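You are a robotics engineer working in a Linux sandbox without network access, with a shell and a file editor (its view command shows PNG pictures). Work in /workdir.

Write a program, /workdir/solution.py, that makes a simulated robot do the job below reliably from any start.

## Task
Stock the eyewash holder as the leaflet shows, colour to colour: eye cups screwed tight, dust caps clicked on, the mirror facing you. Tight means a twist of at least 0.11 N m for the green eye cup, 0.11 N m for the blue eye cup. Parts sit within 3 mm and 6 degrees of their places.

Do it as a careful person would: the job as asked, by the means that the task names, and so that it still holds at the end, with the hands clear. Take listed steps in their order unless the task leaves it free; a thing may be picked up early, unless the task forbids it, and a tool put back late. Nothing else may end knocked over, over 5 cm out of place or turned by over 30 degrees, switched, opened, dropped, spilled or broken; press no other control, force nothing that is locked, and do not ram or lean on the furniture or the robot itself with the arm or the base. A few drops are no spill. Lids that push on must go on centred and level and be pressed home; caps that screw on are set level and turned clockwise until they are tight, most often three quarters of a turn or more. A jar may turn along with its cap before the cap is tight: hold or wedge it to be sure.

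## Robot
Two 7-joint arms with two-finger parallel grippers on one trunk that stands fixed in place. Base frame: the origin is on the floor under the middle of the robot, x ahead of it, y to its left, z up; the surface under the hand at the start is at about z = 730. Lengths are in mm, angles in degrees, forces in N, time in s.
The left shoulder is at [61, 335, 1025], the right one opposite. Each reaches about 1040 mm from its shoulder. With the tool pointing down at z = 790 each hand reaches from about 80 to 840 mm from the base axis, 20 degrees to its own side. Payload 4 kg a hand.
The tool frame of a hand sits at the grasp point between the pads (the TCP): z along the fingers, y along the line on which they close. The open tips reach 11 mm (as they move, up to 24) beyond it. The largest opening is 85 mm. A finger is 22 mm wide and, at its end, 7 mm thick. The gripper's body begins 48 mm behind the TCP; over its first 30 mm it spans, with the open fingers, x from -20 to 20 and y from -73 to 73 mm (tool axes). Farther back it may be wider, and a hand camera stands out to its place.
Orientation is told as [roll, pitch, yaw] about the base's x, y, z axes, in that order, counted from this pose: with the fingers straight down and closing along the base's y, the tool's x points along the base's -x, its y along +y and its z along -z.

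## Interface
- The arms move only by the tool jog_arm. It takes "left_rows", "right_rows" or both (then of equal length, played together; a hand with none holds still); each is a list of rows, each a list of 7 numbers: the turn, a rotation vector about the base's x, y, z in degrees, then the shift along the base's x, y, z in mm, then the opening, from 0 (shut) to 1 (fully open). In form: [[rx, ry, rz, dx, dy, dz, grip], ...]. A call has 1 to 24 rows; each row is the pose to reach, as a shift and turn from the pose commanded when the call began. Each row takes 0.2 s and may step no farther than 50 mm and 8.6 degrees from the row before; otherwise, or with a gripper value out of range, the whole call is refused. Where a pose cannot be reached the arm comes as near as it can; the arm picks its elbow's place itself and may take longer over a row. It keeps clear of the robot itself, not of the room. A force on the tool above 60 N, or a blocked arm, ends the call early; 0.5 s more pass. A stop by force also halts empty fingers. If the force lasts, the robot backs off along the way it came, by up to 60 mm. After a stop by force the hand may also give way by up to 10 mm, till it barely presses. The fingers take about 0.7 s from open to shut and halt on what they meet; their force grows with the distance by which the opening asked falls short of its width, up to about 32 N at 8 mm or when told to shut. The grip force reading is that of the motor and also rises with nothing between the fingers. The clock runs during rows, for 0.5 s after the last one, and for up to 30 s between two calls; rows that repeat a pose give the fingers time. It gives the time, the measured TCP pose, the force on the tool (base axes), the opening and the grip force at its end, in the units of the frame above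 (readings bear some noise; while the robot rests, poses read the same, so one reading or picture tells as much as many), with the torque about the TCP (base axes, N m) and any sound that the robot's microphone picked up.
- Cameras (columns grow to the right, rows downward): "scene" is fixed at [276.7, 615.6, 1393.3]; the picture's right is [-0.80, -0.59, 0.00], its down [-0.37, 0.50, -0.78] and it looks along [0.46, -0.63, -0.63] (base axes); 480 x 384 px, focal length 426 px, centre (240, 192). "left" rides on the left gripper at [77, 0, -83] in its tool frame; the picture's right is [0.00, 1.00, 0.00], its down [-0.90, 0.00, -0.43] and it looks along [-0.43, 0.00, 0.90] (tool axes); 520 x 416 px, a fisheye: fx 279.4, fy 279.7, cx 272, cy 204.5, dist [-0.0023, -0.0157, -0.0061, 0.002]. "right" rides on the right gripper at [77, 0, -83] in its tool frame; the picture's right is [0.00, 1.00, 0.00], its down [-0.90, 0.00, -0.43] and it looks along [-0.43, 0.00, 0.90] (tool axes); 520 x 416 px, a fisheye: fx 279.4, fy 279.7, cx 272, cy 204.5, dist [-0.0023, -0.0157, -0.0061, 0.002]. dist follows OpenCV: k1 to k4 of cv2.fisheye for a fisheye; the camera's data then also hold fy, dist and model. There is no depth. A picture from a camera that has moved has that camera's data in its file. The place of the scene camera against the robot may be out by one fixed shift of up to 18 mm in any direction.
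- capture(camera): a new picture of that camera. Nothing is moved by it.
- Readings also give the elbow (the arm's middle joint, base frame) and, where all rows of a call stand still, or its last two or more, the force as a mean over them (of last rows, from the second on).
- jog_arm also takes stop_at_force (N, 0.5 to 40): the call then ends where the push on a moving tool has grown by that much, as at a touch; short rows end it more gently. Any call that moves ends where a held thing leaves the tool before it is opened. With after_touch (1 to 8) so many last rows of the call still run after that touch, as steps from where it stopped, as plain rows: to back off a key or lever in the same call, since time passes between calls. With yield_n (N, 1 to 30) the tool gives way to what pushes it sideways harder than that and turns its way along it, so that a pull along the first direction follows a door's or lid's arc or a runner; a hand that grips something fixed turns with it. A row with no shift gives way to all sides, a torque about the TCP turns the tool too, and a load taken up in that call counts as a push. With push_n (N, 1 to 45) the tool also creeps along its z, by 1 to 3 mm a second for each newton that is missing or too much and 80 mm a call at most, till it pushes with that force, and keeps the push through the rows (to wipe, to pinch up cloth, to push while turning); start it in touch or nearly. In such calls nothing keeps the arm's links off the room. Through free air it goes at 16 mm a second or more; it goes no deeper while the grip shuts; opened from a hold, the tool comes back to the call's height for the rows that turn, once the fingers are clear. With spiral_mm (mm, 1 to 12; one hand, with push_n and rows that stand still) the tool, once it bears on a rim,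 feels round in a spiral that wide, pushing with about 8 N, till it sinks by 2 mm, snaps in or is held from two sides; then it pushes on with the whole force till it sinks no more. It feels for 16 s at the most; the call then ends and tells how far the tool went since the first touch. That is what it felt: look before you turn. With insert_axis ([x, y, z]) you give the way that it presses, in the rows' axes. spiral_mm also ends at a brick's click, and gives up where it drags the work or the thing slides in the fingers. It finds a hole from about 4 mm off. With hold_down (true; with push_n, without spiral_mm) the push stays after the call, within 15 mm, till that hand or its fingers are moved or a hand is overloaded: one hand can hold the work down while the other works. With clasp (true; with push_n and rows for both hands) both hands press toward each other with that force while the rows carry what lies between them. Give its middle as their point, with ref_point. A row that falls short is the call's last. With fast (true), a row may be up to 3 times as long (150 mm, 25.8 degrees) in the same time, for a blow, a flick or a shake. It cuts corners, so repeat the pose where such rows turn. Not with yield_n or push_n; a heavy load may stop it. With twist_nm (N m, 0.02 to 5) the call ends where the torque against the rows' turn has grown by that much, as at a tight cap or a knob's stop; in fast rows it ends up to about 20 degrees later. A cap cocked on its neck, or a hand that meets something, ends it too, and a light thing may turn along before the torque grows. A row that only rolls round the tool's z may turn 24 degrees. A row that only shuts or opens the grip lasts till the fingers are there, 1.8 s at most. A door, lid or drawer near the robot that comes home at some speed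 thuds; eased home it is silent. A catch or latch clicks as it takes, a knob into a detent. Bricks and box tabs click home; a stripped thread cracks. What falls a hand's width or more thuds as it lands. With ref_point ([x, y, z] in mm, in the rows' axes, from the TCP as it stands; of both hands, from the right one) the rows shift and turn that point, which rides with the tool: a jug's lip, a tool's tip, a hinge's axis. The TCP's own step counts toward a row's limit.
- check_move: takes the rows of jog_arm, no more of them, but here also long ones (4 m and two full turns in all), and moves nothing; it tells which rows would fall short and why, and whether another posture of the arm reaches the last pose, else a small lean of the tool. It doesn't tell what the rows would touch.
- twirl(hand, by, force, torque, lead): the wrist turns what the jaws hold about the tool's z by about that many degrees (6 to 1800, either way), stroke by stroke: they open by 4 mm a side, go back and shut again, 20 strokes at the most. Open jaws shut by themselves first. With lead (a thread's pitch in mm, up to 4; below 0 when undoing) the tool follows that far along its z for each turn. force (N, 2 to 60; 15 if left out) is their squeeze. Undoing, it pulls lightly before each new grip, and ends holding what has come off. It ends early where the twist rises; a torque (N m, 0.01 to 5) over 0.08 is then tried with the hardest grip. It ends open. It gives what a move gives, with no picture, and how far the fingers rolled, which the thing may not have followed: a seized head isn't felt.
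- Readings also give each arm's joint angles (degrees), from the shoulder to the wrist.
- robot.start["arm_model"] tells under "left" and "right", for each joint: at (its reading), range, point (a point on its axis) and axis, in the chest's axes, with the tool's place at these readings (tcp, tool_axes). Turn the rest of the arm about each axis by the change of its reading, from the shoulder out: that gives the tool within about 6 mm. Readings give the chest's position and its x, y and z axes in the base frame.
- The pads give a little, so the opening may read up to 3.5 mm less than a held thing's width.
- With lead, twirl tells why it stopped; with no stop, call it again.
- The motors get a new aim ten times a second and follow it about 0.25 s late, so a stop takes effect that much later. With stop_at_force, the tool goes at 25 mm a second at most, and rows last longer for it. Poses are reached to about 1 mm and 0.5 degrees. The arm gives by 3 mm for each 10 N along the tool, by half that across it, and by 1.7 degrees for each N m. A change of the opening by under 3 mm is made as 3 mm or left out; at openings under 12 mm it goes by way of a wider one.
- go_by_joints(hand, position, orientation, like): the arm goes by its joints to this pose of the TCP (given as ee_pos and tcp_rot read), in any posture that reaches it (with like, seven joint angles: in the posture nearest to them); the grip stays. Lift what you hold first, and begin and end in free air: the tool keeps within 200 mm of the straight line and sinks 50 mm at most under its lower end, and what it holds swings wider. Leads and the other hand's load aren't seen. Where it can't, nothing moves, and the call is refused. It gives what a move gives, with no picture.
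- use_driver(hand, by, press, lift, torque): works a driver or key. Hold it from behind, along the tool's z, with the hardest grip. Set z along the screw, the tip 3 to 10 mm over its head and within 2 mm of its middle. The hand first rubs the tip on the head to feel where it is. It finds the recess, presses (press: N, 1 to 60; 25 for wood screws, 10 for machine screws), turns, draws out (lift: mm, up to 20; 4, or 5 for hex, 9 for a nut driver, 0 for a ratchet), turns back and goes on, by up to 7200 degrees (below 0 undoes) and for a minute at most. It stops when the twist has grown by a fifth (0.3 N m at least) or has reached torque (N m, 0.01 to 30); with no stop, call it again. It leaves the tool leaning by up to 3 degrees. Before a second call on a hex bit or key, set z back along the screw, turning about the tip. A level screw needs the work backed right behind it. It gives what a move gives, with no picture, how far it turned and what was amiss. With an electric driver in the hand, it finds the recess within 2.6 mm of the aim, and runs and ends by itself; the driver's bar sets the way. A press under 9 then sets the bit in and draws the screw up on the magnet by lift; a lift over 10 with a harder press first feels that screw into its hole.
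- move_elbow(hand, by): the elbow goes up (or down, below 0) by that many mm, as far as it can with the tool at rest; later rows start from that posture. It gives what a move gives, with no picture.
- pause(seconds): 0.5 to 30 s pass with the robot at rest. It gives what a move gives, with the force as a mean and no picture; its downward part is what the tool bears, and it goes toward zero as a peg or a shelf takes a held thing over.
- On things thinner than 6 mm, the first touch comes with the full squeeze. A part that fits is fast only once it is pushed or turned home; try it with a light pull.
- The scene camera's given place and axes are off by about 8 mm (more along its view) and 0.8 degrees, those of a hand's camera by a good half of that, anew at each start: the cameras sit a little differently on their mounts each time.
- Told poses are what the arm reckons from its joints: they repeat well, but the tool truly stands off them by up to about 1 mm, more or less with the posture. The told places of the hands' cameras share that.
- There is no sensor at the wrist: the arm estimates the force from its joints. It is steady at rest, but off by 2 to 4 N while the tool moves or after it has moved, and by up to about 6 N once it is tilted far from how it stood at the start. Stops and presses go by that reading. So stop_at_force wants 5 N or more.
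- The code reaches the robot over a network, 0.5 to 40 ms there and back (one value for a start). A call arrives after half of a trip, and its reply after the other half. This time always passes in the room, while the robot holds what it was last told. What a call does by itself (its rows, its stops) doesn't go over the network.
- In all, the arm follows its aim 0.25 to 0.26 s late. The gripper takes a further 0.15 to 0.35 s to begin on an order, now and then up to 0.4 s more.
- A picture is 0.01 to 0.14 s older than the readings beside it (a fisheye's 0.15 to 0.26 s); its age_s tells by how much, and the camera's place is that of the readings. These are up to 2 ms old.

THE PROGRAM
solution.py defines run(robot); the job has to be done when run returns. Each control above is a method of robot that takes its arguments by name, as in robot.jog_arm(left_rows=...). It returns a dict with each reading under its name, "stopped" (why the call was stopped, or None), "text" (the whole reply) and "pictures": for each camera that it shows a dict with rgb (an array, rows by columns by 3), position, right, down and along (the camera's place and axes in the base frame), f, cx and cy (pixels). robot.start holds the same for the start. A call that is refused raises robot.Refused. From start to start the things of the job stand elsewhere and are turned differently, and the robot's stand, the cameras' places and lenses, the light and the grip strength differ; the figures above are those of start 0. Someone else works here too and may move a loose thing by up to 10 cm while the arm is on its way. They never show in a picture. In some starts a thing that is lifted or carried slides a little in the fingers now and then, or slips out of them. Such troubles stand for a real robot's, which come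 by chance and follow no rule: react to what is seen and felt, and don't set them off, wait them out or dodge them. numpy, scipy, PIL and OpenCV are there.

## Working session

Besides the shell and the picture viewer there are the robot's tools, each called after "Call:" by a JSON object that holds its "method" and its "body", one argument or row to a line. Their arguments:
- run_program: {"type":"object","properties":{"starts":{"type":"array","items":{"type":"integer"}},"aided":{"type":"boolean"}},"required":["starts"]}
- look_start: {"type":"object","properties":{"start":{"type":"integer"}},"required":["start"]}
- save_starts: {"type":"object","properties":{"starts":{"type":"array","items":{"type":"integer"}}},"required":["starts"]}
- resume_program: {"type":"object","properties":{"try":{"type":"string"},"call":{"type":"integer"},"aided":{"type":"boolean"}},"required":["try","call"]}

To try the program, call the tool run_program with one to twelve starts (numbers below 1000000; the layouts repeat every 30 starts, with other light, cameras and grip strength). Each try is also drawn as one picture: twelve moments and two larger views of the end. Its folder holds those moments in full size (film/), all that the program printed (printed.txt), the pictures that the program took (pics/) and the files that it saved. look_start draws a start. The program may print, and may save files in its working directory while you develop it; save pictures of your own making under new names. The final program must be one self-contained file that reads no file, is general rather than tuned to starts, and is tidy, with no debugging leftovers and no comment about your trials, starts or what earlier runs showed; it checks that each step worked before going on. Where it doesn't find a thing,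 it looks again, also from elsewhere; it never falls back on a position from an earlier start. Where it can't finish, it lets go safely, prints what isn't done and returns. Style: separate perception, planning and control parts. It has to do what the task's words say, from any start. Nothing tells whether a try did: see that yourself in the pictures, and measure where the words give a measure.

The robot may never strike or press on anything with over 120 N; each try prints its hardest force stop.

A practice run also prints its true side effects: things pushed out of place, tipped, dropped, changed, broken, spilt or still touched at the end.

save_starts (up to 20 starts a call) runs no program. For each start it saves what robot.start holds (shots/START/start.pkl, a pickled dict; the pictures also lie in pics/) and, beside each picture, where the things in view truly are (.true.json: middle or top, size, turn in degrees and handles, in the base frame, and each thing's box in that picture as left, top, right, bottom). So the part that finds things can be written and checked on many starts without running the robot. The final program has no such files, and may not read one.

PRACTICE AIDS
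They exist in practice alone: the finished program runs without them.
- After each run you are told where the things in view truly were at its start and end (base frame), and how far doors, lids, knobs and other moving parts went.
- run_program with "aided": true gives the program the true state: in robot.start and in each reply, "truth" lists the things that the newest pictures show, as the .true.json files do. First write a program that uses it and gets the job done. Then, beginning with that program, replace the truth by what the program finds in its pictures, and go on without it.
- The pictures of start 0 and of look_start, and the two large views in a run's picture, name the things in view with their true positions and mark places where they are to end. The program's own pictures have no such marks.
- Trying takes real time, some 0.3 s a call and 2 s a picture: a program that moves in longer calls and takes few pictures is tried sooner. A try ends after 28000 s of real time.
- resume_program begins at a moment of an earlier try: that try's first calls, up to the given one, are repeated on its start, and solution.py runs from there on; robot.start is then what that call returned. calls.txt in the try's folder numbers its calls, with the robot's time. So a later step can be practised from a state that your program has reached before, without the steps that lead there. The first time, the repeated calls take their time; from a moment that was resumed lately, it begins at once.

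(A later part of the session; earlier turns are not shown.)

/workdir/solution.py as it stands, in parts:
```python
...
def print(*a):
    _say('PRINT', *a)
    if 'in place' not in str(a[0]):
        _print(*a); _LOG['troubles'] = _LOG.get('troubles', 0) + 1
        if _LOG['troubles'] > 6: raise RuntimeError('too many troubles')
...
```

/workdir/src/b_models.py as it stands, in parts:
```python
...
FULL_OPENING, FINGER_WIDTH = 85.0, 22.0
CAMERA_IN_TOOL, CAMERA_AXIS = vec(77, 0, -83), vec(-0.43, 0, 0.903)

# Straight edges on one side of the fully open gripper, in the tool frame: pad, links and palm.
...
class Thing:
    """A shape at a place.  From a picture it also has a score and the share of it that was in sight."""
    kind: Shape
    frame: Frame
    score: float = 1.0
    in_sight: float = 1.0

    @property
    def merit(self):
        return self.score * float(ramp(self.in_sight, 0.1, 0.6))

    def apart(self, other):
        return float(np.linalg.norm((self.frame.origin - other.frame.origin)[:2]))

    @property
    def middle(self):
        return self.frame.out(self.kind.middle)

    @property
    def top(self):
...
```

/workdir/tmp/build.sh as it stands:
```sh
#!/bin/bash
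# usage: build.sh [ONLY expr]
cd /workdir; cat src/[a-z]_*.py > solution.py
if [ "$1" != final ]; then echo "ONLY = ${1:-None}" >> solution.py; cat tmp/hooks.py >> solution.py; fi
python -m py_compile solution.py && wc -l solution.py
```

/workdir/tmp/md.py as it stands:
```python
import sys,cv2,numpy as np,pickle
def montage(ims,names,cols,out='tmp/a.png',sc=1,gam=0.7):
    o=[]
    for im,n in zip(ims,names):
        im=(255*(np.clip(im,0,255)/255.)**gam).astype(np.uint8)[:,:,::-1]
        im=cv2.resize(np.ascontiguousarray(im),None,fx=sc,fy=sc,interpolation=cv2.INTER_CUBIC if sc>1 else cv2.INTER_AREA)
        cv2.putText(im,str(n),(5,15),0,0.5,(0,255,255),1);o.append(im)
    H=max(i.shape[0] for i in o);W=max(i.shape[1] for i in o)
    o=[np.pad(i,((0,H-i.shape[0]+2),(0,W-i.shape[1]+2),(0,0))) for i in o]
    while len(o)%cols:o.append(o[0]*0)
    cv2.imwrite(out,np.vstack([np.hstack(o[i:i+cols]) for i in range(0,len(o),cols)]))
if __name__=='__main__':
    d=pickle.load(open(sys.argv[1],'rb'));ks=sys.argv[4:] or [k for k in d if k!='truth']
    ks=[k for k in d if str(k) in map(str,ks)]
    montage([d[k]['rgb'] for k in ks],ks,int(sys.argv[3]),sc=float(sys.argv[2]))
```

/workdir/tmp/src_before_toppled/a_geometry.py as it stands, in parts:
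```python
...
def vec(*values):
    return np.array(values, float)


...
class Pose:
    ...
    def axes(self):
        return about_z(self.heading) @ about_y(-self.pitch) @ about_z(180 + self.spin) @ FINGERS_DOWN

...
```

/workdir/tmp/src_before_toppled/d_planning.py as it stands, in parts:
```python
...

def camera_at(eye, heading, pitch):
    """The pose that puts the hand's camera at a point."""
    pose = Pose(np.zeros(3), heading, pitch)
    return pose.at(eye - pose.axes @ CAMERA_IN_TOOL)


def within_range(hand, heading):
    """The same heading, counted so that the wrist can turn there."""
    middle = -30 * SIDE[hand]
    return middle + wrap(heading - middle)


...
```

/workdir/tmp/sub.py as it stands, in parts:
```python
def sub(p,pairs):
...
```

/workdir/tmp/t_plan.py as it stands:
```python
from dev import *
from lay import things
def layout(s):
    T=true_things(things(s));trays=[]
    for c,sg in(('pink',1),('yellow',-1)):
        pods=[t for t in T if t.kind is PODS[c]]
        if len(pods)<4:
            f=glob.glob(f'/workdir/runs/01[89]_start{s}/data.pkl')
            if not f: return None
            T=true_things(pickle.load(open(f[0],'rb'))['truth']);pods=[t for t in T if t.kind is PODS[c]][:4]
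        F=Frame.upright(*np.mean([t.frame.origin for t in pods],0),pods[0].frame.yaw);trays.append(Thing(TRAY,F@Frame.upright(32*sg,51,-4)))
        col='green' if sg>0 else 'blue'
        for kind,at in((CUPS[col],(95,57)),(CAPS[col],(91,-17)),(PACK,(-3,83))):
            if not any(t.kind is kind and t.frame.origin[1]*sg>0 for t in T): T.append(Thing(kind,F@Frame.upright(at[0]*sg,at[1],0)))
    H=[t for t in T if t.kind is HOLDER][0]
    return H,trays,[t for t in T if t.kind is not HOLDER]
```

```bash
cd /workdir && cat src/f_job.py; cat tmp/hooks.py; cat tmp/sub.py
```

```text
# ======================================================================================
# The job
# ======================================================================================

ATTEMPTS = 3
CUP_TORQUE = 0.2
CAP_FORCE = 51.0


class Job:
    """Stocks the holder step by step, and checks each step before the next."""

    def __init__(self, robot):
        self.link = Link(robot)
        self.hands = {name: Hand(self.link, name) for name in SIDE}
        self.scene = Scene()
        self.slots = leaflet()

    def run(self):
        """Do the job and return the names of what could not be done."""
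        try:
            self.work()
        except Exception as error:  # whatever it was, the hands have to be cleared
            print(f"Cannot go on: {error}.")
        self.clear_hands()
        return [slot.name for slot in self.missing()]

    def work(self):
        self.get_ready()
        self.persist("turning the holder", self.turn_holder)
        for _ in range(2):
            for slot in self.missing():
                if slot.base is None or slot.base in self.scene.stocked:
                    self.persist(slot.name, self.stock, slot)
            self.inspect()
            if not self.missing():
                return
            self.survey()

    def missing(self):
        return [slot for slot in self.slots if slot not in self.scene.stocked]

    def persist(self, name, step, *arguments):
        """Try a step; after trouble, clear the hands, look at everything anew and try again."""
        for _ in range(ATTEMPTS):
            try:
                step(*arguments)
                return
            except Trouble as trouble:
                print(f"{name}: {trouble}.")
                self.clear_hands()
                self.survey()

    # ---- Getting about

    def other(self, hand):
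        return self.hands["right" if hand.name == "left" else "left"]

    def go(self, hand, pose, opening=None):
        """Bring a hand to a pose by a clear way."""
        things = self.scene.things()
        things.append(Thing(gripper(int(self.other(hand).width)), self.other(hand).frame))
        width = hand.width if hand.load else max(hand.width, opening or 0)
        hand.move(*route(hand.name, hand.pose, pose, min(width, FULL_OPENING), things, hand.load), opening=opening)

    def park(self, hand):
        """Bring a hand home, in the working posture."""
        if sum(hand.pose.gap(home(hand.name))) > 1:
            self.go(hand, home(hand.name))
        if hand.flipped:
            hand.take_posture(home(hand.name))

    def use(self, name):
        """A hand to work with, once the other one is out of the way."""
        hand = self.hands[name]
        self.park(self.other(hand))
        if hand.flipped:
            self.park(hand)
        return hand

    def clear_hands(self):
        for hand in sorted(self.hands.values(), key=lambda hand: hand.load is not None):
            self.let_go(hand)

    def let_go(self, hand):
        """Put down what a hand may hold and bring it home; if it is stuck, go home by the joints first."""
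        for _ in range(ATTEMPTS):
            try:
                if hand.pose.position[2] < TABLE + 220:
                    hand.come_free()
                if hand.load:
                    self.set_down(hand)
                self.park(hand)
                return
            except Trouble as trouble:
                print(f"Clearing the {hand.name} hand: {trouble}.")
            with suppress(Trouble):
                hand.move(drawn_in(hand.name, hand.pose.raised(max(0.0, 1020 - hand.pose.position[2]))))
            with suppress(Trouble):
                hand.take_posture(home(hand.name))

    def set_down(self, hand):
        """Stand the part in a hand on a bare part of the table; the mirror goes back into its stand."""
        scene, load = self.scene, hand.load
        pose = load.source
        if load.kind is not MIRROR:
            pose = free_spot(hand.name, load, hand.pose, scene.trays, scene.things())
        self.go(hand, pose.raised(HANDLING[load.kind].lift + 5))
        hand.bring(np.zeros(3), pose.position)
        hand.feel(pose.raised(-15))
        frame = load.thing(hand.frame).frame
        scene.loose.append(Thing(load.kind, Frame.upright(*frame.origin[:2], scene.floor_at(frame.origin), frame.yaw)))
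        self.release(hand, load.kind)

    # ---- Finding things

    def look_from(self, name, poses):
        hand, views = self.use(name), []
        for pose in poses:
            self.go(hand, pose, FULL_OPENING)
            views.append(hand.look())
        return views

    def get_ready(self):
        """Take up the working posture, get to know the cameras, and find everything."""
        for hand in self.hands.values():
            hand.take_posture(home(hand.name))
        self.survey([view for name in SIDE for view in self.calibrate_camera(name)])

    def calibrate_camera(self, name):
        """Calibrate a hand's camera on views of the table, and give these views."""
        camera, views = self.hands[name].camera, []
        for poses in (survey_poses(name), further_poses(name)):
            views += self.look_from(name, poses)
            camera.grey = grey_from_table(views)
            camera.mount, misfit = calibrate(views)
            if misfit < 0.3:
                for view in views:
                    view.set_mount(camera.mount)
                return views
        raise Trouble(f"the {name} camera could not be calibrated")

    def look_further(self, find, views, what):
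        """Add views from other places until a search succeeds."""
        for name in SIDE:
            views = views + self.look_from(name, further_poses(name))
            if find(views):
                return
        raise Trouble(f"{what} could not be found")

    def survey(self, views=None):
        """Find the holder, the trays and the parts that are still loose."""
        views = views or [view for name in SIDE for view in self.look_from(name, survey_poses(name))]
        if not self.scene.find_holder(views):
            self.look_further(self.scene.find_holder, views, "the holder")
        if not self.scene.trays and not self.scene.find_trays(views):
            self.look_further(self.scene.find_trays, views, "the trays")
        wanted = Counter(slot.kind for slot in self.missing())
        if not self.scene.find_parts(views, wanted):
            with suppress(Trouble):
                self.look_further(lambda more: self.scene.find_parts(more, wanted), views, "some parts")

    def view_holder(self, name):
        """A view into the holder from the front."""
        view, = self.look_from(name, [viewing_pose(name, self.scene.holder)])
        if not self.scene.follow(view, self.scene.holder):
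            raise Trouble("the holder is not where it was")
        return view

    # ---- The steps

    def turn_holder(self):
        """Set the holder between the trays with its front toward the robot."""
        scene, handling = self.scene, HANDLING[HOLDER]
        for _ in range(ATTEMPTS + 1):
            plan = plan_holder_move(scene.holder, scene.trays, scene.loose)
            if plan is None:
                return
            hand, way = self.use(plan[0]), plan[1]
            self.go(hand, drawn_in(hand.name, way[0].raised(60)), handling.opening)
            planned = scene.holder.frame
            if not scene.follow(hand.look(), scene.holder):
                raise Trouble("the holder is not where it was")
            change = scene.holder.frame @ planned.inverse()
            if np.linalg.norm(change.out(way[0].position) - way[0].position) > 4 or abs(change.yaw) > 3:
                continue
            hand.move(way[0].raised(36))
            if hand.feel(way[0]):
                hand.move(hand.pose.raised(40))
                raise Trouble("the fingers met something on the way to the back plate")
            self.close_on(hand, handling)
            grip = hand.frame.inverse() @ scene.holder.frame
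            try:
                hand.move(*(pose.raised(handling.lift + 6) for pose in way), step=15)
                hand.feel(way[-1].raised(-3), force=12)
            finally:
                carried = hand.frame @ grip
                scene.put_holder(Frame.upright(*carried.origin[:2], TABLE, carried.yaw))
                hand.grip(handling.release)
                hand.move(hand.pose.raised(40))
            self.view_holder(hand.name)
        raise Trouble("the holder does not come to face the robot")

    def stock(self, slot):
        """Fill one slot."""
        if slot in self.scene.stocked:
            return
        hand = self.take(slot)
        heard = len(self.link.sounds)
        self.put(hand, slot)
        if slot.kind in CUPS.values():
            self.screw_on(hand, slot)
        elif slot.kind in CAPS.values():
            self.click_on(hand, slot, heard)
        else:
            if slot.kind in PODS.values():
                self.line_up(hand)
            self.leave(hand, slot)
        self.confirm(hand, slot)
        print(f"The {slot.name} is in place.")

    def seat(self, slot):
        """Where a slot's part has to go, by what was last seen of what it sits in or on."""
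        if slot.base is None:
            return self.scene.holder.frame @ slot.seat
        return self.scene.stocked[slot.base].frame @ slot.base.seat.inverse() @ slot.seat

    def take(self, slot):
        """Pick up a part for a slot, and give the hand that holds it."""
        scene, handling = self.scene, HANDLING[slot.kind]
        parts = [part for part in scene.loose if part.kind is slot.kind]
        if not parts:
            raise Trouble("none is to be seen")
        for _ in range(ATTEMPTS + 1):
            part, transfer = choose_part(parts, slot, self.seat(slot), scene.things())
            hand = self.use(transfer.hand)
            if self.reach_for(hand, part, transfer):
                break
        else:
            raise Trouble("the fingers do not get around it")
        tool = hand.frame
        self.close_on(hand, handling)
        hand.load = Load.taken(part, hand.pose, tool, transfer.put)
        scene.loose.remove(part)
        hand.move(hand.pose.raised(handling.lift), step=10)
        return hand

    def reach_for(self, hand, part, transfer):
        """Bring the open fingers around a part.  If it has been moved meanwhile, stay above and tell so."""
        scene, handling, planned = self.scene, HANDLING[part.kind], replace(part)
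        grasp, entry = transfer.grasp(part), part.kind.height - handling.tips + 6
        self.go(hand, drawn_in(hand.name, grasp.raised(max(45, LOOKING_HEIGHT - grasp.position[2]))), handling.opening)
        if not scene.follow_around(hand.look(), part):
            raise Trouble("it is not where it was")
        if part.apart(planned) > 8:
            return False
        self.go(hand, transfer.grasp(part).raised(entry))
        blocked = hand.feel(transfer.grasp(part))
        seen = measure(hand.look(), part, scene.things(part, *scene.trays), span=3)
        if blocked or seen.score < FAINT:
            hand.move(hand.pose.raised(entry + 10))
            return False
        part.frame = seen.frame
        hand.bring(np.zeros(3), transfer.grasp(part).position)
        return True

    def close_on(self, hand, handling):
        width = hand.grip(handling.squeeze)
        if not handling.holds(width):
            hand.grip(handling.opening)
            hand.move(hand.pose.raised(45))
            raise Trouble(f"the fingers closed on {width:.0f} mm instead of {handling.width:.0f}")

    def look_while_holding(self, hand, slot):
        """Make sure that the part is still held, and measure anew where its seat is."""
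        scene, view = self.scene, hand.look()
        if not HANDLING[slot.kind].holds(hand.width):
            hand.load = None
            raise Trouble("it slipped out of the fingers")
        hiding = [hand.load.thing(view.tool)]
        seen = scene.follow(view, scene.holder, hiding)
        if slot.base is not None:
            seen = scene.follow(view, scene.stocked[slot.base], hiding)
        return seen

    def put(self, hand, slot):
        """Bring the part in the hand into its seat."""
        handling = HANDLING[slot.kind]
        rest = THREAD_LENGTH if slot.kind in CUPS.values() else 0.0

        def over_seat(height):
            return hand.load.pose_in(hand.name, self.seat(slot)).raised(rest + height)

        hover = handling.depth + (12 if slot.base is None else 25)
        self.go(hand, drawn_in(hand.name, over_seat(max(hover + 30, TABLE + 120 - self.seat(slot).origin[2]))))
        seen = self.look_while_holding(hand, slot)
        for aim in AIMS:
            self.go(hand, over_seat(hover))
            if not (self.look_while_holding(hand, slot) or seen):
                raise Trouble("its place is not to be seen")
            hand.move(over_seat(handling.depth + 8), step=10)
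            hand.bring(hand.load.grip.origin, self.seat(slot).origin + about_z(hand.pose.heading) @ aim)
            hand.feel(hand.pose.raised(-handling.depth - 14), force=7)
            short = hand.load.thing(hand.frame).frame.origin[2] - self.seat(slot).origin[2] - rest
            if short < max(4, handling.depth - 6):  # any less than on the rim: it has slid down in the fingers
                return
            hand.move(hand.pose.raised(hover - short), step=10)
        raise Trouble("it does not go in")

    def line_up(self, hand):
        """Turn a pod in its socket until its tab lies along the row, if there is room for that."""
        view, load = hand.look(), hand.load
        pod = load.thing(view.tool)
        turn = tab_turn(view, pod)
        turned = replace(hand.pose, heading=hand.pose.heading - turn)
        turned = turned.shifted((hand.pose.axes - turned.axes) @ load.grip.origin)
        way = [hand.pose, turned, turned.raised(60)]
        if abs(turn) > 3 and passable(hand.name, way, HANDLING[load.kind].release, self.scene.things(), None, 1.5):
            hand.move(turned, step=10)

    def release(self, hand, kind):
        hand.load = None
        hand.grip(HANDLING[kind].release)
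        hand.move(hand.pose.raised(kind.height - HANDLING[kind].tips + 25), step=15)

    def leave(self, hand, slot):
        """Let go of a part that is in its seat."""
        self.scene.stocked[slot] = Thing(slot.kind, self.seat(slot))
        self.release(hand, slot.kind)

    def screw_on(self, hand, slot):
        """Tighten the cup that rests on its bottle, while the other hand holds the bottle."""
        helper = self.other(hand)
        swing, near, hold = steadying_poses(helper.name, self.scene.stocked[slot.base])
        self.go(helper, swing, 70)
        self.go(helper, near)
        try:
            helper.move(hold, step=15)
            helper.grip(0)
            self.tighten(hand, slot)
        finally:
            helper.grip(70)
            helper.move(near, step=15)
            helper.move(swing)
        self.park(helper)

    def tighten(self, hand, slot):
        """A cup that stops early, turns on and on or comes off at a light pull is taken off again."""
        load, hand.load, heading = hand.load, None, hand.pose.heading
        rolled, tight = hand.screw(1.6 * THREAD_TURN, CUP_TORQUE)
        if tight and rolled > 0.8 * THREAD_TURN and hand.tug():
            self.leave(hand, slot)
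        else:
            hand.screw(-rolled - 90, 2 * CUP_TORQUE)
            hand.grip(0)
            if hand.feel(hand.pose.raised(25)):
                raise Trouble("it neither screws tight nor comes off")
            hand.load = load
        hand.move(replace(hand.pose, heading=heading))
        if hand.load:
            raise Trouble("it does not screw tight")

    def click_on(self, hand, slot, heard):
        """Press the cap home with the shut fingertips.  A cap that does not click is taken off again."""
        def clicked():
            return any("snap" in sound or "click" in sound for sound in self.link.sounds[heard:])

        holding, load = hand.pose, hand.load
        self.release(hand, slot.kind)
        above = hand.pose.at(self.seat(slot).out(UP * (slot.kind.height + fingertip(0) + 8)))
        hand.move(above.raised(6), opening=0)
        hand.grip(0)
        hand.feel(above.raised(-14))
        hand.press(CAP_FORCE, clicked)
        hand.move(above.raised(20))
        if not clicked():
            hand.grip(HANDLING[slot.kind].opening)
            hand.feel(holding)
            self.close_on(hand, HANDLING[slot.kind])
            hand.load = load
            hand.move(holding.raised(25), step=10)
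            raise Trouble("it does not click")
        self.scene.stocked[slot] = Thing(slot.kind, self.seat(slot))

    def confirm(self, hand, slot):
        """See that the part is in its seat, if need be from a second place."""
        scene, view, thing = self.scene, hand.look(), self.scene.stocked[slot]
        scene.follow(view, scene.holder)
        if not (scene.follow(view, thing) or scene.follow(self.view_holder(hand.name), thing)):
            del scene.stocked[slot]
            raise Trouble("it is not to be seen in its place")

    def inspect(self):
        """Look the holder over with both cameras, and strike off what is no longer in it."""
        views = [self.view_holder(name) for name in SIDE]
        for slot, thing in list(self.scene.stocked.items()):
            if all(self.scene.misses(view, thing) for view in views):
                print(f"The {slot.name} is gone.")
                del self.scene.stocked[slot]


def run(robot):
    missing = Job(robot).run()
    print("Not done: " + ", ".join(missing) if missing else "The holder is stocked.")


# ---- development hooks
import pickle as _pk, time as _time, traceback as _tb
np.set_printoptions(suppress=True, precision=1, linewidth=200)
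cv2.setNumThreads(1)
_LOG = dict(views=[], n=0, job=None, lines=[])
def _say(*a):
    j = _LOG['job']
    _LOG['lines'].append(f"[{_LOG['n']} t={j.link.readings.get('time', 0):.0f} v{len(_LOG['views']) - 1}] " + ' '.join(str(x) for x in a))
def _wrap(owner, name, after):
    f = getattr(owner, name) if not isinstance(owner, dict) else owner[name]
    def g(*a, **k):
        r = f(*a, **k); after(r, *a, **k); return r
    if isinstance(owner, dict): owner[name] = g
    else: setattr(owner, name, g)
def _plain(t): return (t.kind.name, t.frame.origin, t.frame.axes)
def _called(r, link, tool, **k):
    _LOG['n'] += 1
    for h in _LOG['job'].hands.values() if hasattr(_LOG['job'], 'hands') else ():
        if f'{h.name}_rows' in k or k.get('hand') == h.name:
            _LOG.setdefault('joints', []).append(f"{_LOG['n']} {tool[:3]} {h.name} {h.frame.origin.round()} {vec(*h.reading('tcp_rot')).round()} J {vec(*h.reading('joint angles')).round()} E {vec(*h.reading('elbow')).round()}")
    if r.get('heard') or (r.get('stopped') and 'stop_at_force' not in k): _say('CALL', tool, r.get('stopped'), r.get('heard'))
    elif r.get('stopped') and 'as much as was asked' not in r['stopped']: _say('CALL', tool, r.get('stopped'))
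def _looked(v, hand):
    _LOG['n'] += 1; sc = _LOG['job'].scene; _LOG['last'] = v
    _LOG['views'].append(dict({k: x for k, x in v.lens.items() if k != 'rgb'}, hand=hand.name, tool=(v.tool.origin, v.tool.axes), width=hand.width, mount=hand.camera.mount, grey=hand.camera.grey,
        things=[_plain(t) for t in sc.things()], load=hand.load and _plain(hand.load.thing(v.tool)), truth=_LOG.get('truth')))
    if hand.load and _LOG.get('truth'):
        th = hand.load.thing(v.tool); t = min(_LOG['truth'], key=lambda t: np.linalg.norm(vec(*t['centre']) - th.middle))
        d = (vec(*t['centre']) - th.middle); _say('  TRUE', t['name'], 'off(tool)', d @ v.tool.axes, 'dz %.1f' % d[2], 'tilt', t['tilt'], 'w', hand.width)
_wrap(Link, 'call', _called); _wrap(Hand, 'look', _looked)
_follow = Scene.follow
def _f(self, view, thing, hiding=()):
    b = thing.frame; m = measure(view, thing, [*self.things(thing, *self.trays), *hiding]); r = _follow(self, view, thing, hiding)
    _say('  follow', thing.kind.name, r, 'score %.2f sight %.2f' % (m.score, m.in_sight), thing.frame.origin, 'd', (thing.frame.origin - b.origin)[:2], 'yaw %.1f' % thing.frame.yaw); return r
Scene.follow = _f
_wrap(globals(), 'tab_turn', lambda r, *a: abs(r) > 2 and _say('  spin', r))
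_wrap(Job, 'look_while_holding', lambda r, *a: _say('  inhand', r))
_wrap(globals(), 'calibrate', lambda r, views: _say('calibrate', len(views), r[0], 'misfit %.2f' % r[1]))
_wrap(globals(), 'choose_part', lambda r, *a: _say('choose', r[0].kind.name, r[0].frame.origin, r[1]))
_wrap(Job, 'survey', lambda r, j, *a: _say('survey', [(t.kind.name, t.frame.origin[:2].round().tolist(), round(t.frame.yaw), round(t.score, 2)) for t in j.scene.things()]))
_wrap(Hand, 'feel', lambda r, h, p, force=6: _say('  feel', h.name, r, 'target', p.position, 'at', h.frame.origin, 'F', h.reading('force')))
_wrap(Hand, 'grip', lambda r, h, o: _say('  grip', h.name, o, '->', r))
_wrap(Hand, 'bring', lambda r, h, pt, t: _say('  bring miss', (t - h.frame.out(pt))[:2], 'cmd-meas', h.pose.position - h.frame.origin))
_wrap(Hand, 'screw', lambda r, h, *a: _say('  screw', r, h.frame.origin))
_wrap(Hand, 'press', lambda r, h, *a: _say('  press done', h.frame.origin))
_print = print
def print(*a):
    _say('PRINT', *a)
    if 'in place' not in str(a[0]):
        _print(*a); _LOG['troubles'] = _LOG.get('troubles', 0) + 1
        if _LOG['troubles'] > 6: raise RuntimeError('too many troubles')
_init = Job.__init__
class _Robot:
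    def __init__(self, r): self._r = r
    def __getattr__(self, k): return getattr(self._r, k)
    def capture(self, **k):
        r = self._r.capture(**k); _LOG['truth'] = r.get('truth'); return r
def _confirm(self, hand, slot):
    _c(self, hand, slot); v = _LOG['last']; t = self.scene.stocked[slot]; m = measure(v, t, self.scene.things(t, *self.scene.trays), span=3)
    _say('  confirm score %.2f sight %.2f' % (m.score, m.in_sight), (m.frame.origin - self.seat(slot).origin)[:2])
_wrap(Scene, 'misses', lambda r, sc, v, t: (lambda m: _say('  inspect', t.kind.name, 'score %.2f sight %.2f' % (m.score, m.in_sight), r))(measure(v, t, sc.things(t, *sc.trays), span=3)))
_wrap(Hand, 'take_posture', lambda r, h, p: _say('  posture', h.name))
def _i(self, robot): robot = _Robot(robot); _LOG['job'] = self; _init(self, robot); self.slots = [s for i, s in enumerate(self.slots) if ONLY is None or i in ONLY]
Job.__init__ = _i
_run = run
def run(robot):
    t0 = _time.process_time()
    try: _run(robot)
    except Exception: _say(_tb.format_exc()); _print(_tb.format_exc()[-200:])
    _print('time', _LOG['job'].link.readings.get('time'), 'cpu %.0f' % (_time.process_time() - t0))
    open('joints.txt', 'w').write('\n'.join(_LOG.get('joints', [])))
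    open('log.txt', 'w').write('\n'.join(_LOG['lines'])); _pk.dump(_LOG['views'], open('views.pkl', 'wb'))
def sub(p,pairs):
    p='/workdir/src/'+p if '/' not in p else p
    s=open(p).read()
    for a,b in pairs:
        if isinstance(a,tuple):
            i=s.index(a[0]);j=s.index(a[1],i) if a[1] else len(s);s=s[:i]+b+s[j:]
        else:
            assert s.count(a)==1,(p,a,s.count(a));s=s.replace(a,b)
    open(p,'w').write(s)
```

```bash
cd /workdir && cat tmp/t_job.py tmp/dev.py; cat tmp/t_top.py
```

```text
# kinematic dry run of the real Job code: python t_job.py half [seed: move things about]
from t_plan import *
import dev
class FV:
    def __init__(s,h): s.tool=h.frame
class FH(Hand):
    def __init__(s,link,name):
        s.link,s.name,s.side,s.opening,s.pose,s.load,s.w=link,name,SIDE[name],85,home(name),None,85
    width=property(lambda s:s.w);flipped=False;frame=property(lambda s:s.pose.frame)
    def look(s): return FV(s)
    def grip(s,o): s.opening=s.w=o;return o
    def move(s,*p,step=45,opening=None):
        if opening is not None: s.grip(opening)
        s.pose=p[-1]
    def feel(s,p,force=6):
        j=s.link.job
        if force==7 and s.load: s.pose=p.raised(6);return True
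        s.pose=p;return False
    def bring(s,pt,t): s.pose=s.pose.shifted((t-s.frame.out(pt))*[1,1,0])
    def press(s,f,e): s.link.sounds.append('click')
    def screw(s,a,t): s.pose=s.pose.raised(-6);return 720,True
    def tug(s): return True
    def take_posture(s,p): s.pose=p
class FL:
    def __init__(s,r): s.sounds=[]
dev.Link,dev.Hand=FL,FH
dev.measure=lambda v,t,o=(),span=0:t
dev.tab_turn=lambda *a:0.0
Scene.follow=Scene.follow_around=lambda *a:True
Scene.misses=lambda *a:False
Job.survey=Job.get_ready=lambda *a:None
def close_on(self,hand,h): hand.w=h.width-.5
Job.close_on=close_on
OUT=[];dev.print=lambda x:OUT.append(x) if 'in place' not in x else None
def shuffle(rng,sc,n):
    for t in rng.choice([t for t in sc.loose if not t.kind.stand],n,replace=False):
        for _ in range(200):
            a=rng.uniform(0,6.28);p=t.frame.origin+rng.uniform(30,100)*vec(np.cos(a),np.sin(a),0);p[2]=sc.floor_at(p)
            c=Thing(t.kind,Frame.upright(*p,t.frame.yaw+rng.uniform(-20,20)*bool(t.kind.period)));P=c.frame.out(c.kind.skin(6.)[0])
            if p[0]>440 and all(o.kind.distance(o.frame.into(P),8)>=8 for o in sc.things(t,*sc.trays)) and all(tr.kind.solids[1].distance(tr.frame.into(P)).min()>0 for tr in sc.trays): t.frame=c.frame;break
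if __name__=='__main__':
  for s in range(int(sys.argv[1]),30,2):
    L=layout(s)
    if L is None: print(s,'no truth');continue
    j=Job(None);j.link.job=j;j.scene.holder,j.scene.trays,j.scene.loose=L;t0=time.time();OUT.clear()
    j.persist('h',j.turn_holder)
    if len(sys.argv)>2: shuffle(np.random.default_rng(s+100*int(sys.argv[2])),j.scene,4)
    before={t:t.frame for t in j.scene.loose}
    miss=j.run();print(s,'%.0fs'%(time.time()-t0),sorted(set(OUT)),miss,[(t.kind.name,t.frame.origin[:2].round(),round(t.frame.yaw)) for t in j.scene.loose],flush=True)
import sys,glob,pickle,time,re
sys.path.insert(0,'/workdir/tmp')
from md import montage
exec(compile(''.join(open(f).read() for f in sorted(glob.glob('/workdir/src/[a-z]_*.py'))),'sol','exec'))
np.set_printoptions(suppress=True,precision=2,linewidth=200)
FILES=sorted(glob.glob('/workdir/runs/01[89]*/data.pkl'))
def kind_of(n):
    c=n.split()[0]
    return HOLDER if 'holder' in n else BOTTLES[c] if 'bottle' in n else CUPS[c] if 'cup' in n else CAPS[c] if 'cap' in n else PODS[c] if 'pod' in n else PACK if 'pack' in n else MIRROR
def true_things(T):
    return [Thing(kind_of(t['name']),Frame.upright(*t['centre'][:2],t['foot_top_z'][0],t['yaw'])) for t in T]
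def mkview(p,cam=None): return View(p,Frame(*p['tool']),p['width'],cam or Camera())
def draw(view,things,others=(),sc=3,box=None,gain=1.3):
    P=[view.project(t.frame.out(outline(view,t,[o for o in others if o is not t])[0])) for t in things];P=np.vstack(P)
    if box is None:
        c=view.project(things[0].middle) if len(P)==0 else (P.min(0)+P.max(0))/2;box=(c[0]-150/sc*1.0,c[1]-150/sc,300/sc,300/sc)
    x,y,w,h=box;M=np.array([[sc,0,-x*sc],[0,sc,-y*sc]],float)
    im=cv2.warpAffine(np.asarray(view.lens['rgb']),M,(int(w*sc),int(h*sc)),flags=cv2.INTER_CUBIC).astype(np.float32)*gain
    for u,v in (P-[x,y])*sc:
        if 0<=u<im.shape[1]-1 and 0<=v<im.shape[0]-1: im[int(round(v)),int(round(u))]=(255,0,0)
    return im
def grid_init(view,t,span=12,step=2):
    pts,al,_=outline(view,t);best=None
    if len(pts)<10: return t
    ch=view.rgb[...,0];P,N,own=t.kind.skin(4.)
    k=np.array([t.kind.solids[i].colour in('yellow','pink') for i in own])&(N[:,2]>.9);P=t.frame.out(P[k])
    g=np.arange(-span,span+.1,step);D=np.array([[a,b,0] for a in g for b in g])
    s=sample(ch,view.project(P[None]+D[:,None])).mean(1)
    return Thing(t.kind,t.frame.shifted(D[s.argmax()]))
KINDS={k.name:k for k in [HOLDER,TRAY,MIRROR,PACK,*BOTTLES.values(),*CUPS.values(),*CAPS.values(),*PODS.values()]}
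from PIL import Image
def run_views(run):
    d=sorted(glob.glob(f'/workdir/runs/{run}*'))[0]
    V=pickle.load(open(d+'/views.pkl','rb'))
    pics=sorted([p for p in glob.glob(d+'/pics/*.png') if not p.split('/')[-1].startswith('000_')],key=lambda p:int(p.split('/')[-1].split('_')[0]))
    for v,p in zip(V,pics): v['file']=p
    return V
def thing_of(t): return Thing(KINDS[t[0]],Frame(t[1],t[2]))
def load_view(v,mount=None):
    p=dict(v,rgb=np.array(Image.open(v['file']).convert('RGB')))
    view=View(p,Frame(*v['tool']),v['width'],Camera(v['mount'] if mount is None else mount,v['grey']))
    return view,[thing_of(t) for t in v['things']],v['load'] and thing_of(v['load'])
from dev import *
V=run_views('027_start23');vs=[];ims=[]
for i in range(16,22):
    view,things,_=load_view(V[i]);vs.append(view)
others=[t for t in things if t.kind is not TRAY and t.kind is not BOTTLES['green']]
t0=time.time()
for k,tk in TOPPLED.items():
    F=search(vs,tk,((420,960),(-560,560)),lambda p:TABLE,others,2);print(tk.name,[(t.frame.origin.round(),round(t.frame.yaw),round(t.score,2),t.middle.round()) for t in F],time.time()-t0)
    if k is BOTTLES['green']: ims=[draw(v,F[:1],others,sc=2) for v in vs[:4]]
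Image.fromarray(np.clip(np.hstack(ims),0,255).astype('uint8')).save('a.png')
print([t for t in V[16]['truth'] if 'green eyewash' in t['name']])
```

```bash
cd /workdir && grep -l "left the tool" runs/*/log.txt runs/*/printed.txt runs/*/calls.txt 2>/dev/null | head -30; for f in $(grep -l "left the tool" runs/*/log.txt); do echo $f; grep -B6 -A2 "left the tool" $f | cut -c1-220; done; ls runs | wc -l
```

```text
runs/020_start3/log.txt
runs/028_start22/log.txt
runs/028_start29/log.txt
runs/020_start3/log.txt
[339 t=615 v65]   bring miss [ 0.2 -0. ] cmd-meas [3.2 0.7 0.5]
[340 t=616 v65] CALL jog_arm stopped in row 4 (left hand): the force on the tool changed by as much as was asked; the commanded pose now lies on the row's line, as far along as the tool got
[340 t=616 v65]   feel left True target [647.4 -25.  861.5] at [645.1 -25.6 927.7] F [-2.2, -1.6, 1.3]
[344 t=620 v66]   inhand score 0.21 sight 0.67 foot [ 8.1 -0.  -4.2] pads [ 3.  -0.  -3.9] swing 2.3
[344 t=620 v66]   follow holder True score 0.02 sight 1.00 [582.3 -26.5 730. ] d [ 0.5 -0.3] yaw -88.7
[349 t=625 v66]   bring miss [-0.3 -0.5] cmd-meas [ 4.8 -2.7  0.7]
[350 t=628 v66] CALL jog_arm stopped in row 12 (left hand): the held thing left the tool; the commanded pose is now the measured one
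[350 t=628 v66]   feel left True target [670.1 -25.6 861.5] at [668.  -23.4 879.4] F [0.8, -0.5, -0.4]
[351 t=630 v66] PRINT mirror: the left arm fell short by 23 mm and 0 degrees.
runs/028_start22/log.txt
[38 t=79 v7]   follow holder True score 0.78 sight 0.96 [581.2 -24.2 730. ] d [ 2. -1.] yaw -90.4
[38 t=79 v7] choose green bottle [827.4 277.2 730. ] Transfer(hand='left', pitch=30, take=75, put=90, cost=4.122841801128564)
[43 t=86 v8]   follow green bottle True score 0.57 sight 1.00 [827.  276.3 730. ] d [-0.4 -1. ] yaw -90.0
[45 t=91 v8]   feel left False target [826.1 276.5 814.5] at [827.1 276.5 815.2] F [0.1, 1.3, 1.0]
[51 t=95 v9]   bring miss [ 0.2 -0.5] cmd-meas [-0.5 -0.5 -0.7]
[52 t=97 v9]   grip left 0.0 -> 50.4
[54 t=100 v9] CALL jog_arm stopped in row 4 (left hand): the held thing left the tool; the commanded pose is now the measured one None
[54 t=100 v9] PRINT green bottle: it slipped out of the fingers.
[74 t=122 v15] survey [('holder', [581.0, -23.0], -90, 1.0), ('blue bottle', [738.0, -392.0], -91, 0.47), ('mirror', [715.0, 295.0], -91, 0.72), ('yellow pod', [572.0, -363.0], -91, 0.63), ('yellow pod', [621.0, -364.0],
runs/028_start29/log.txt
[59 t=104 v12] choose blue bottle [ 714.3 -363.1  734. ] Transfer(hand='right', pitch=30, take=135, put=90, cost=4.190956528208043)
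[64 t=110 v13]   follow blue eye cup True score 0.47 sight 1.00 [ 622.7 -357.4  734. ] d [ 0.9 -0.2] yaw -96.8
[64 t=110 v13]   follow blue bottle True score 0.47 sight 1.00 [ 714.1 -363.4  734. ] d [-0.1 -0.3] yaw -96.8
[66 t=115 v13]   feel right False target [ 713.4 -364.   818.5] at [ 713.9 -363.5  817.9] F [0.0, -1.1, -0.6]
[72 t=120 v14]   bring miss [ 0.5 -0.1] cmd-meas [ 0.3 -0.8  0. ]
[73 t=122 v14]   grip right 0.0 -> 50.0
[75 t=124 v14] CALL jog_arm stopped in row 4 (right hand): the held thing left the tool; the commanded pose is now the measured one None
[75 t=124 v14] PRINT blue bottle: it slipped out of the fingers.
[96 t=148 v20] survey [('holder', [581.0, -36.0], -90, 1.0), ('green bottle', [598.0, 76.0], -90, 1.0), ('mirror', [680.0, 302.0], -90, 0.77), ('yellow pod', [582.0, -423.0], -97, 0.54), ('yellow pod', [532.0, -417.0], -
77
```

```bash
cd /workdir && for f in runs/02[0-9]*/log.txt; do n=$(grep "TRUE" $f | awk '{for(i=1;i<=NF;i++) if($i=="dz" && ($(i+1)<-3 || $(i+1)>3)) print $0}' | cut -c1-150 | head -3); if [ -n "$n" ]; then echo $f; echo "$n"; fi; done | head -80
```

```text
runs/021_start0/log.txt
[158 t=290 v28]   TRUE yellow pod off(tool) [-76.4 -12.7 -20.1] dz 20.0 tilt 0 w 34.3
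[162 t=295 v29]   TRUE blue eyewash bottle off(tool) [ -0.9   0.9 131.8] dz -131.8 tilt 0 w 34.3
[165 t=298 v30]   TRUE blue eyewash bottle off(tool) [  0.3  -1.2 102.2] dz -102.2 tilt 0 w 34.3
runs/021_start1/log.txt
[180 t=310 v31]   TRUE yellow pod off(tool) [-63.6  46.  -19.9] dz 19.9 tilt 0 w 35.6
[184 t=315 v32]   TRUE blue eyewash bottle off(tool) [  1.5   0.5 133.5] dz -133.5 tilt 0 w 35.6
[187 t=317 v33]   TRUE blue eyewash bottle off(tool) [  0.2   1.2 103.5] dz -103.5 tilt 0 w 35.6
runs/021_start16/log.txt
[145 t=278 v28]   TRUE yellow pod off(tool) [-50.   58.1 -19.9] dz 20.2 tilt 0 w 34.6
[150 t=284 v29]   TRUE blue eyewash bottle off(tool) [  0.2  -0.3 132.7] dz -132.7 tilt 0 w 34.6
[153 t=287 v30]   TRUE blue eyewash bottle off(tool) [ -0.8  -0.4 102.6] dz -102.6 tilt 0 w 34.6
runs/021_start2/log.txt
[188 t=331 v39]   TRUE yellow pod off(tool) [-72.5  27.  -19.9] dz 19.9 tilt 0 w 34.3
[192 t=336 v40]   TRUE blue eyewash bottle off(tool) [  0.6  -1.6 133.1] dz -133.1 tilt 0 w 34.3
[195 t=338 v41]   TRUE blue eyewash bottle off(tool) [ -0.1  -0.1 102.7] dz -102.7 tilt 0 w 34.3
runs/021_start21/log.txt
[249 t=396 v49]   TRUE yellow pod off(tool) [-32.5  70.2 -20.1] dz 20.0 tilt 0 w 35.7
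[253 t=400 v50]   TRUE blue eyewash bottle off(tool) [ -0.4   0.2 133.5] dz -133.5 tilt 0 w 35.7
[256 t=403 v51]   TRUE blue eyewash bottle off(tool) [  0.    0.7 103.4] dz -103.4 tilt 0 w 35.7
runs/021_start4/log.txt
[161 t=287 v28]   TRUE yellow pod off(tool) [-63.3  43.9 -20.1] dz 19.9 tilt 0 w 35.7
[165 t=292 v29]   TRUE blue eyewash bottle off(tool) [  1.1  -0.7 132.7] dz -132.7 tilt 0 w 35.7
[168 t=294 v30]   TRUE blue eyewash bottle off(tool) [ -0.6  -0.2 102.8] dz -102.8 tilt 0 w 35.7
runs/021_start5/log.txt
[182 t=314 v36]   TRUE yellow pod off(tool) [-49.6  59.7 -20.2] dz 19.9 tilt 0 w 34.4
[186 t=319 v37]   TRUE blue eyewash bottle off(tool) [ -0.   -0.6 132.4] dz -132.4 tilt 0 w 34.4
[189 t=322 v38]   TRUE blue eyewash bottle off(tool) [  0.3   0.2 102.5] dz -102.5 tilt 0 w 34.4
runs/025_start4/log.txt
[169 t=301 v30]   TRUE yellow pod off(tool) [-63.3  43.8 -19.9] dz 20.0 tilt 0 w 35.7
[173 t=305 v31]   TRUE blue eyewash bottle off(tool) [  1.5  -1.5 132.8] dz -132.8 tilt 0 w 35.7
[176 t=308 v32]   TRUE blue eyewash bottle off(tool) [ -0.2  -0.5 102.7] dz -102.7 tilt 0 w 35.7
runs/025_start5/log.txt
[152 t=289 v28]   TRUE yellow pod off(tool) [-49.6  59.8 -20. ] dz 19.9 tilt 0 w 34.4
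[156 t=294 v29]   TRUE blue eyewash bottle off(tool) [ -1.3  -0.6 133.3] dz -133.3 tilt 0 w 34.4
[160 t=297 v30]   TRUE blue eyewash bottle off(tool) [ -0.   -0.1 104.3] dz -104.3 tilt 0 w 34.4
runs/026_start13/log.txt
[209 t=358 v40]   TRUE green eye cup off(tool) [ 3.9  0.4 -4.4] dz 4.4 tilt 90 w 34.8
[255 t=413 v51]   TRUE yellow pod off(tool) [-31.2  69.8 -20.3] dz 19.9 tilt 0 w 35.6
[259 t=418 v52]   TRUE blue eyewash bottle off(tool) [  0.9   0.5 132.8] dz -132.8 tilt 0 w 35.6
runs/026_start14/log.txt
[229 t=385 v47]   TRUE yellow pod off(tool) [-62.9  44.4 -19.5] dz 19.5 tilt 0 w 35.6
[233 t=390 v48]   TRUE blue eyewash bottle off(tool) [ -0.2   0.5 133.2] dz -133.2 tilt 0 w 35.6
[236 t=392 v49]   TRUE blue eyewash bottle off(tool) [  0.    0.4 102.6] dz -102.6 tilt 0 w 35.6
runs/026_start15/log.txt
[78 t=131 v17]   TRUE blue eyewash bottle off(tool) [-2.3 -0.3  5.4] dz -5.8 tilt 0 w 50.4
[82 t=135 v18]   TRUE blue eyewash bottle off(tool) [-2.5 -0.1  5.8] dz -6.3 tilt 0 w 50.4
[89 t=145 v19]   TRUE blue eyewash bottle off(tool) [-2.2 -0.5  5.3] dz -5.7 tilt 0 w 50.4
runs/026_start17/log.txt
[161 t=302 v29]   TRUE yellow pod off(tool) [-63.5  43.7 -20.2] dz 19.9 tilt 0 w 35.5
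[165 t=306 v30]   TRUE blue eyewash bottle off(tool) [ -1.    0.4 132.8] dz -132.8 tilt 0 w 35.5
[169 t=309 v31]   TRUE blue eyewash bottle off(tool) [ -0.6  -0.3 104.1] dz -104.1 tilt 0 w 35.5
runs/026_start18/log.txt
[179 t=317 v30]   TRUE yellow pod off(tool) [-63.6  45.1 -19.9] dz 20.1 tilt 0 w 35.6
[183 t=321 v31]   TRUE blue eyewash bottle off(tool) [ -0.7  -0.7 132.5] dz -132.5 tilt 0 w 35.6
[186 t=324 v32]   TRUE blue eyewash bottle off(tool) [ -1.2   0.1 102.7] dz -102.7 tilt 0 w 35.6
runs/026_start4/log.txt
[164 t=293 v28]   TRUE yellow pod off(tool) [-63.9  44.8 -19.7] dz 19.8 tilt 0 w 35.7
[168 t=298 v29]   TRUE blue eyewash bottle off(tool) [  1.2  -1.2 133.1] dz -133.1 tilt 0 w 35.7
[171 t=300 v30]   TRUE blue eyewash bottle off(tool) [ -0.9  -0.5 103.3] dz -103.3 tilt 0 w 35.7
runs/026_start8/log.txt
[157 t=290 v28]   TRUE yellow pod off(tool) [-49.5  58.7 -20. ] dz 20.0 tilt 0 w 34.4
[161 t=294 v29]   TRUE blue eyewash bottle off(tool) [  1.1   0.9 132.9] dz -132.9 tilt 0 w 34.4
[164 t=297 v30]   TRUE blue eyewash bottle off(tool) [  0.9  -1.3 102.5] dz -102.5 tilt 0 w 34.4
runs/027_start13/log.txt
[157 t=294 v25]   TRUE blue eyewash bottle off(tool) [ -1.2  -0.5 133.1] dz -133.1 tilt 0 w 35.6
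[160 t=296 v26]   TRUE blue eyewash bottle off(tool) [  1.7  -0.1 103.5] dz -103.5 tilt 0 w 35.6
[236 t=458 v35]   TRUE blue eyewash bottle off(tool) [  0.1  -0.9 154.6] dz -154.6 tilt 0 w 41.6
runs/027_start14/log.txt
[167 t=309 v25]   TRUE blue eyewash bottle off(tool) [  1.1  -1.1 132.3] dz -132.3 tilt 0 w 34.3
[170 t=312 v26]   TRUE blue eyewash bottle off(tool) [ -0.4  -1.3 102.8] dz -102.8 tilt 0 w 34.3
[254 t=482 v35]   TRUE blue eyewash bottle off(tool) [ -1.1   0.3 155.3] dz -155.3 tilt 0 w 42.1
runs/027_start22/log.txt
[150 t=289 v25]   TRUE blue eyewash bottle off(tool) [  0.4  -0.9 132.5] dz -132.5 tilt 0 w 35.6
[153 t=291 v26]   TRUE blue eyewash bottle off(tool) [  1.   -1.1 102.6] dz -102.6 tilt 0 w 35.6
[236 t=459 v35]   TRUE blue eyewash bottle off(tool) [ -0.9  -0.8 156.1] dz -156.1 tilt 0 w 42.1
runs/027_start23/log.txt
[53 t=100 v10]   TRUE green eyewash bottle off(tool) [-10.3  -0.6  18.2] dz -20.9 tilt 0 w 50.1
[56 t=103 v11]   TRUE green eyewash bottle off(tool) [-10.4  -0.5  18. ] dz -20.8 tilt 1 w 50.1
[66 t=114 v12]   TRUE green eyewash bottle off(tool) [-9.6 -0.  18.1] dz -20.5 tilt 0 w 50.1
```

```bash
cd /workdir && cp src/b_models.py tmp/b_models_with_toppled.py && cp tmp/src_before_toppled/b_models.py src/b_models.py && tmp/build.sh final && cat > tmp/lint.py <<'E'
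import ast,re,sys,collections
s=open('/workdir/solution.py').read();t=ast.parse(s)
words=collections.Counter(re.findall(r'[A-Za-z_]\w*',s))
names=set()
for n in ast.walk(t):
    if isinstance(n,(ast.FunctionDef,ast.ClassDef)): names.add(n.name)
    elif isinstance(n,ast.Name) and isinstance(n.ctx,ast.Store): names.add(n.id)
    elif isinstance(n,ast.alias): names.add(n.asname or n.name)
    elif isinstance(n,ast.Attribute) and isinstance(n.ctx,ast.Store): names.add(n.attr)
print('used once:',[n for n in names if words[n]<2])
for f in ast.walk(t):
    if isinstance(f,ast.FunctionDef):
        st={n.id for n in ast.walk(f) if isinstance(n,ast.Name) and isinstance(n.ctx,ast.Store)}|{a.arg for a in f.args.args}
        ld={n.id for n in ast.walk(f) if isinstance(n,ast.Name) and isinstance(n.ctx,ast.Load)}
        u=st-ld-{'_','self'}
        if u: print('unused in',f.name,u)
print('long lines',[i+1 for i,l in enumerate(s.split('\n')) if len(l)>120])
E
python tmp/lint.py; export OMP_NUM_THREADS=1; (python tmp/t_job.py 0 > tmp/j0.txt 2>&1 & python tmp/t_job.py 1 > tmp/j1.txt 2>&1; wait); cat tmp/j0.txt tmp/j1.txt | cut -c1-200
```

```text
1927 solution.py
used once: ['tilt', 'CAMERA_AXIS', '__matmul__', 'camera_at']
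long lines []
0 11s [] [] []
2 9s [] [] []
4 9s [] [] []
6 10s [] [] []
8 9s [] [] []
10 9s [] [] []
12 9s [] [] []
14 9s [] [] []
16 9s [] [] []
18 9s [] [] []
20 9s [] [] []
22 9s [] [] []
24 9s [] [] []
26 9s [] [] []
28 9s [] [] []
1 10s [] [] []
3 9s [] [] []
5 9s [] [] []
7 9s [] [] []
9 9s [] [] []
11 9s [] [] []
13 9s [] [] []
15 9s [] [] []
17 9s [] [] []
19 9s [] [] []
21 10s [] [] []
23 9s [] [] []
25 8s [] [] []
27 8s [] [] []
29 9s [] [] []
```

```bash
cd /workdir && grep -n "tilt\|CAMERA_AXIS\|camera_at\|CAMERA_IN_TOOL" src/*.py tmp/hooks.py tmp/t_plan.py | cut -c1-160; python - <<'E'
import sys;sys.path.insert(0,'tmp')
from sub import sub
sub('a_geometry.py',[('''
    @property
    def tilt(self):
        return math.degrees(math.acos(min(1.0, self.axes[2, 2])))
''','')])
sub('b_models.py',[('CAMERA_IN_TOOL, CAMERA_AXIS = vec(77, 0, -83), vec(-0.43, 0, 0.903)\n','')])
sub('d_planning.py',[(('def camera_at(','def within_range('),'')])
E
tmp/build.sh final; python tmp/lint.py; cp solution.py tmp/final_v1.py
```

```text
src/a_geometry.py:99:    def tilt(self):
src/b_models.py:232:CAMERA_IN_TOOL, CAMERA_AXIS = vec(77, 0, -83), vec(-0.43, 0, 0.903)
src/d_planning.py:96:def camera_at(eye, heading, pitch):
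src/d_planning.py:99:    return pose.at(eye - pose.axes @ CAMERA_IN_TOOL)
tmp/hooks.py:31:        d = (vec(*t['centre']) - th.middle); _say('  TRUE', t['name'], 'off(tool)', d @ v.tool.axes, 'dz %.1f' % d[2], 'tilt', t['tilt'], 'w', h
1916 solution.py
used once: ['__matmul__']
long lines []
```

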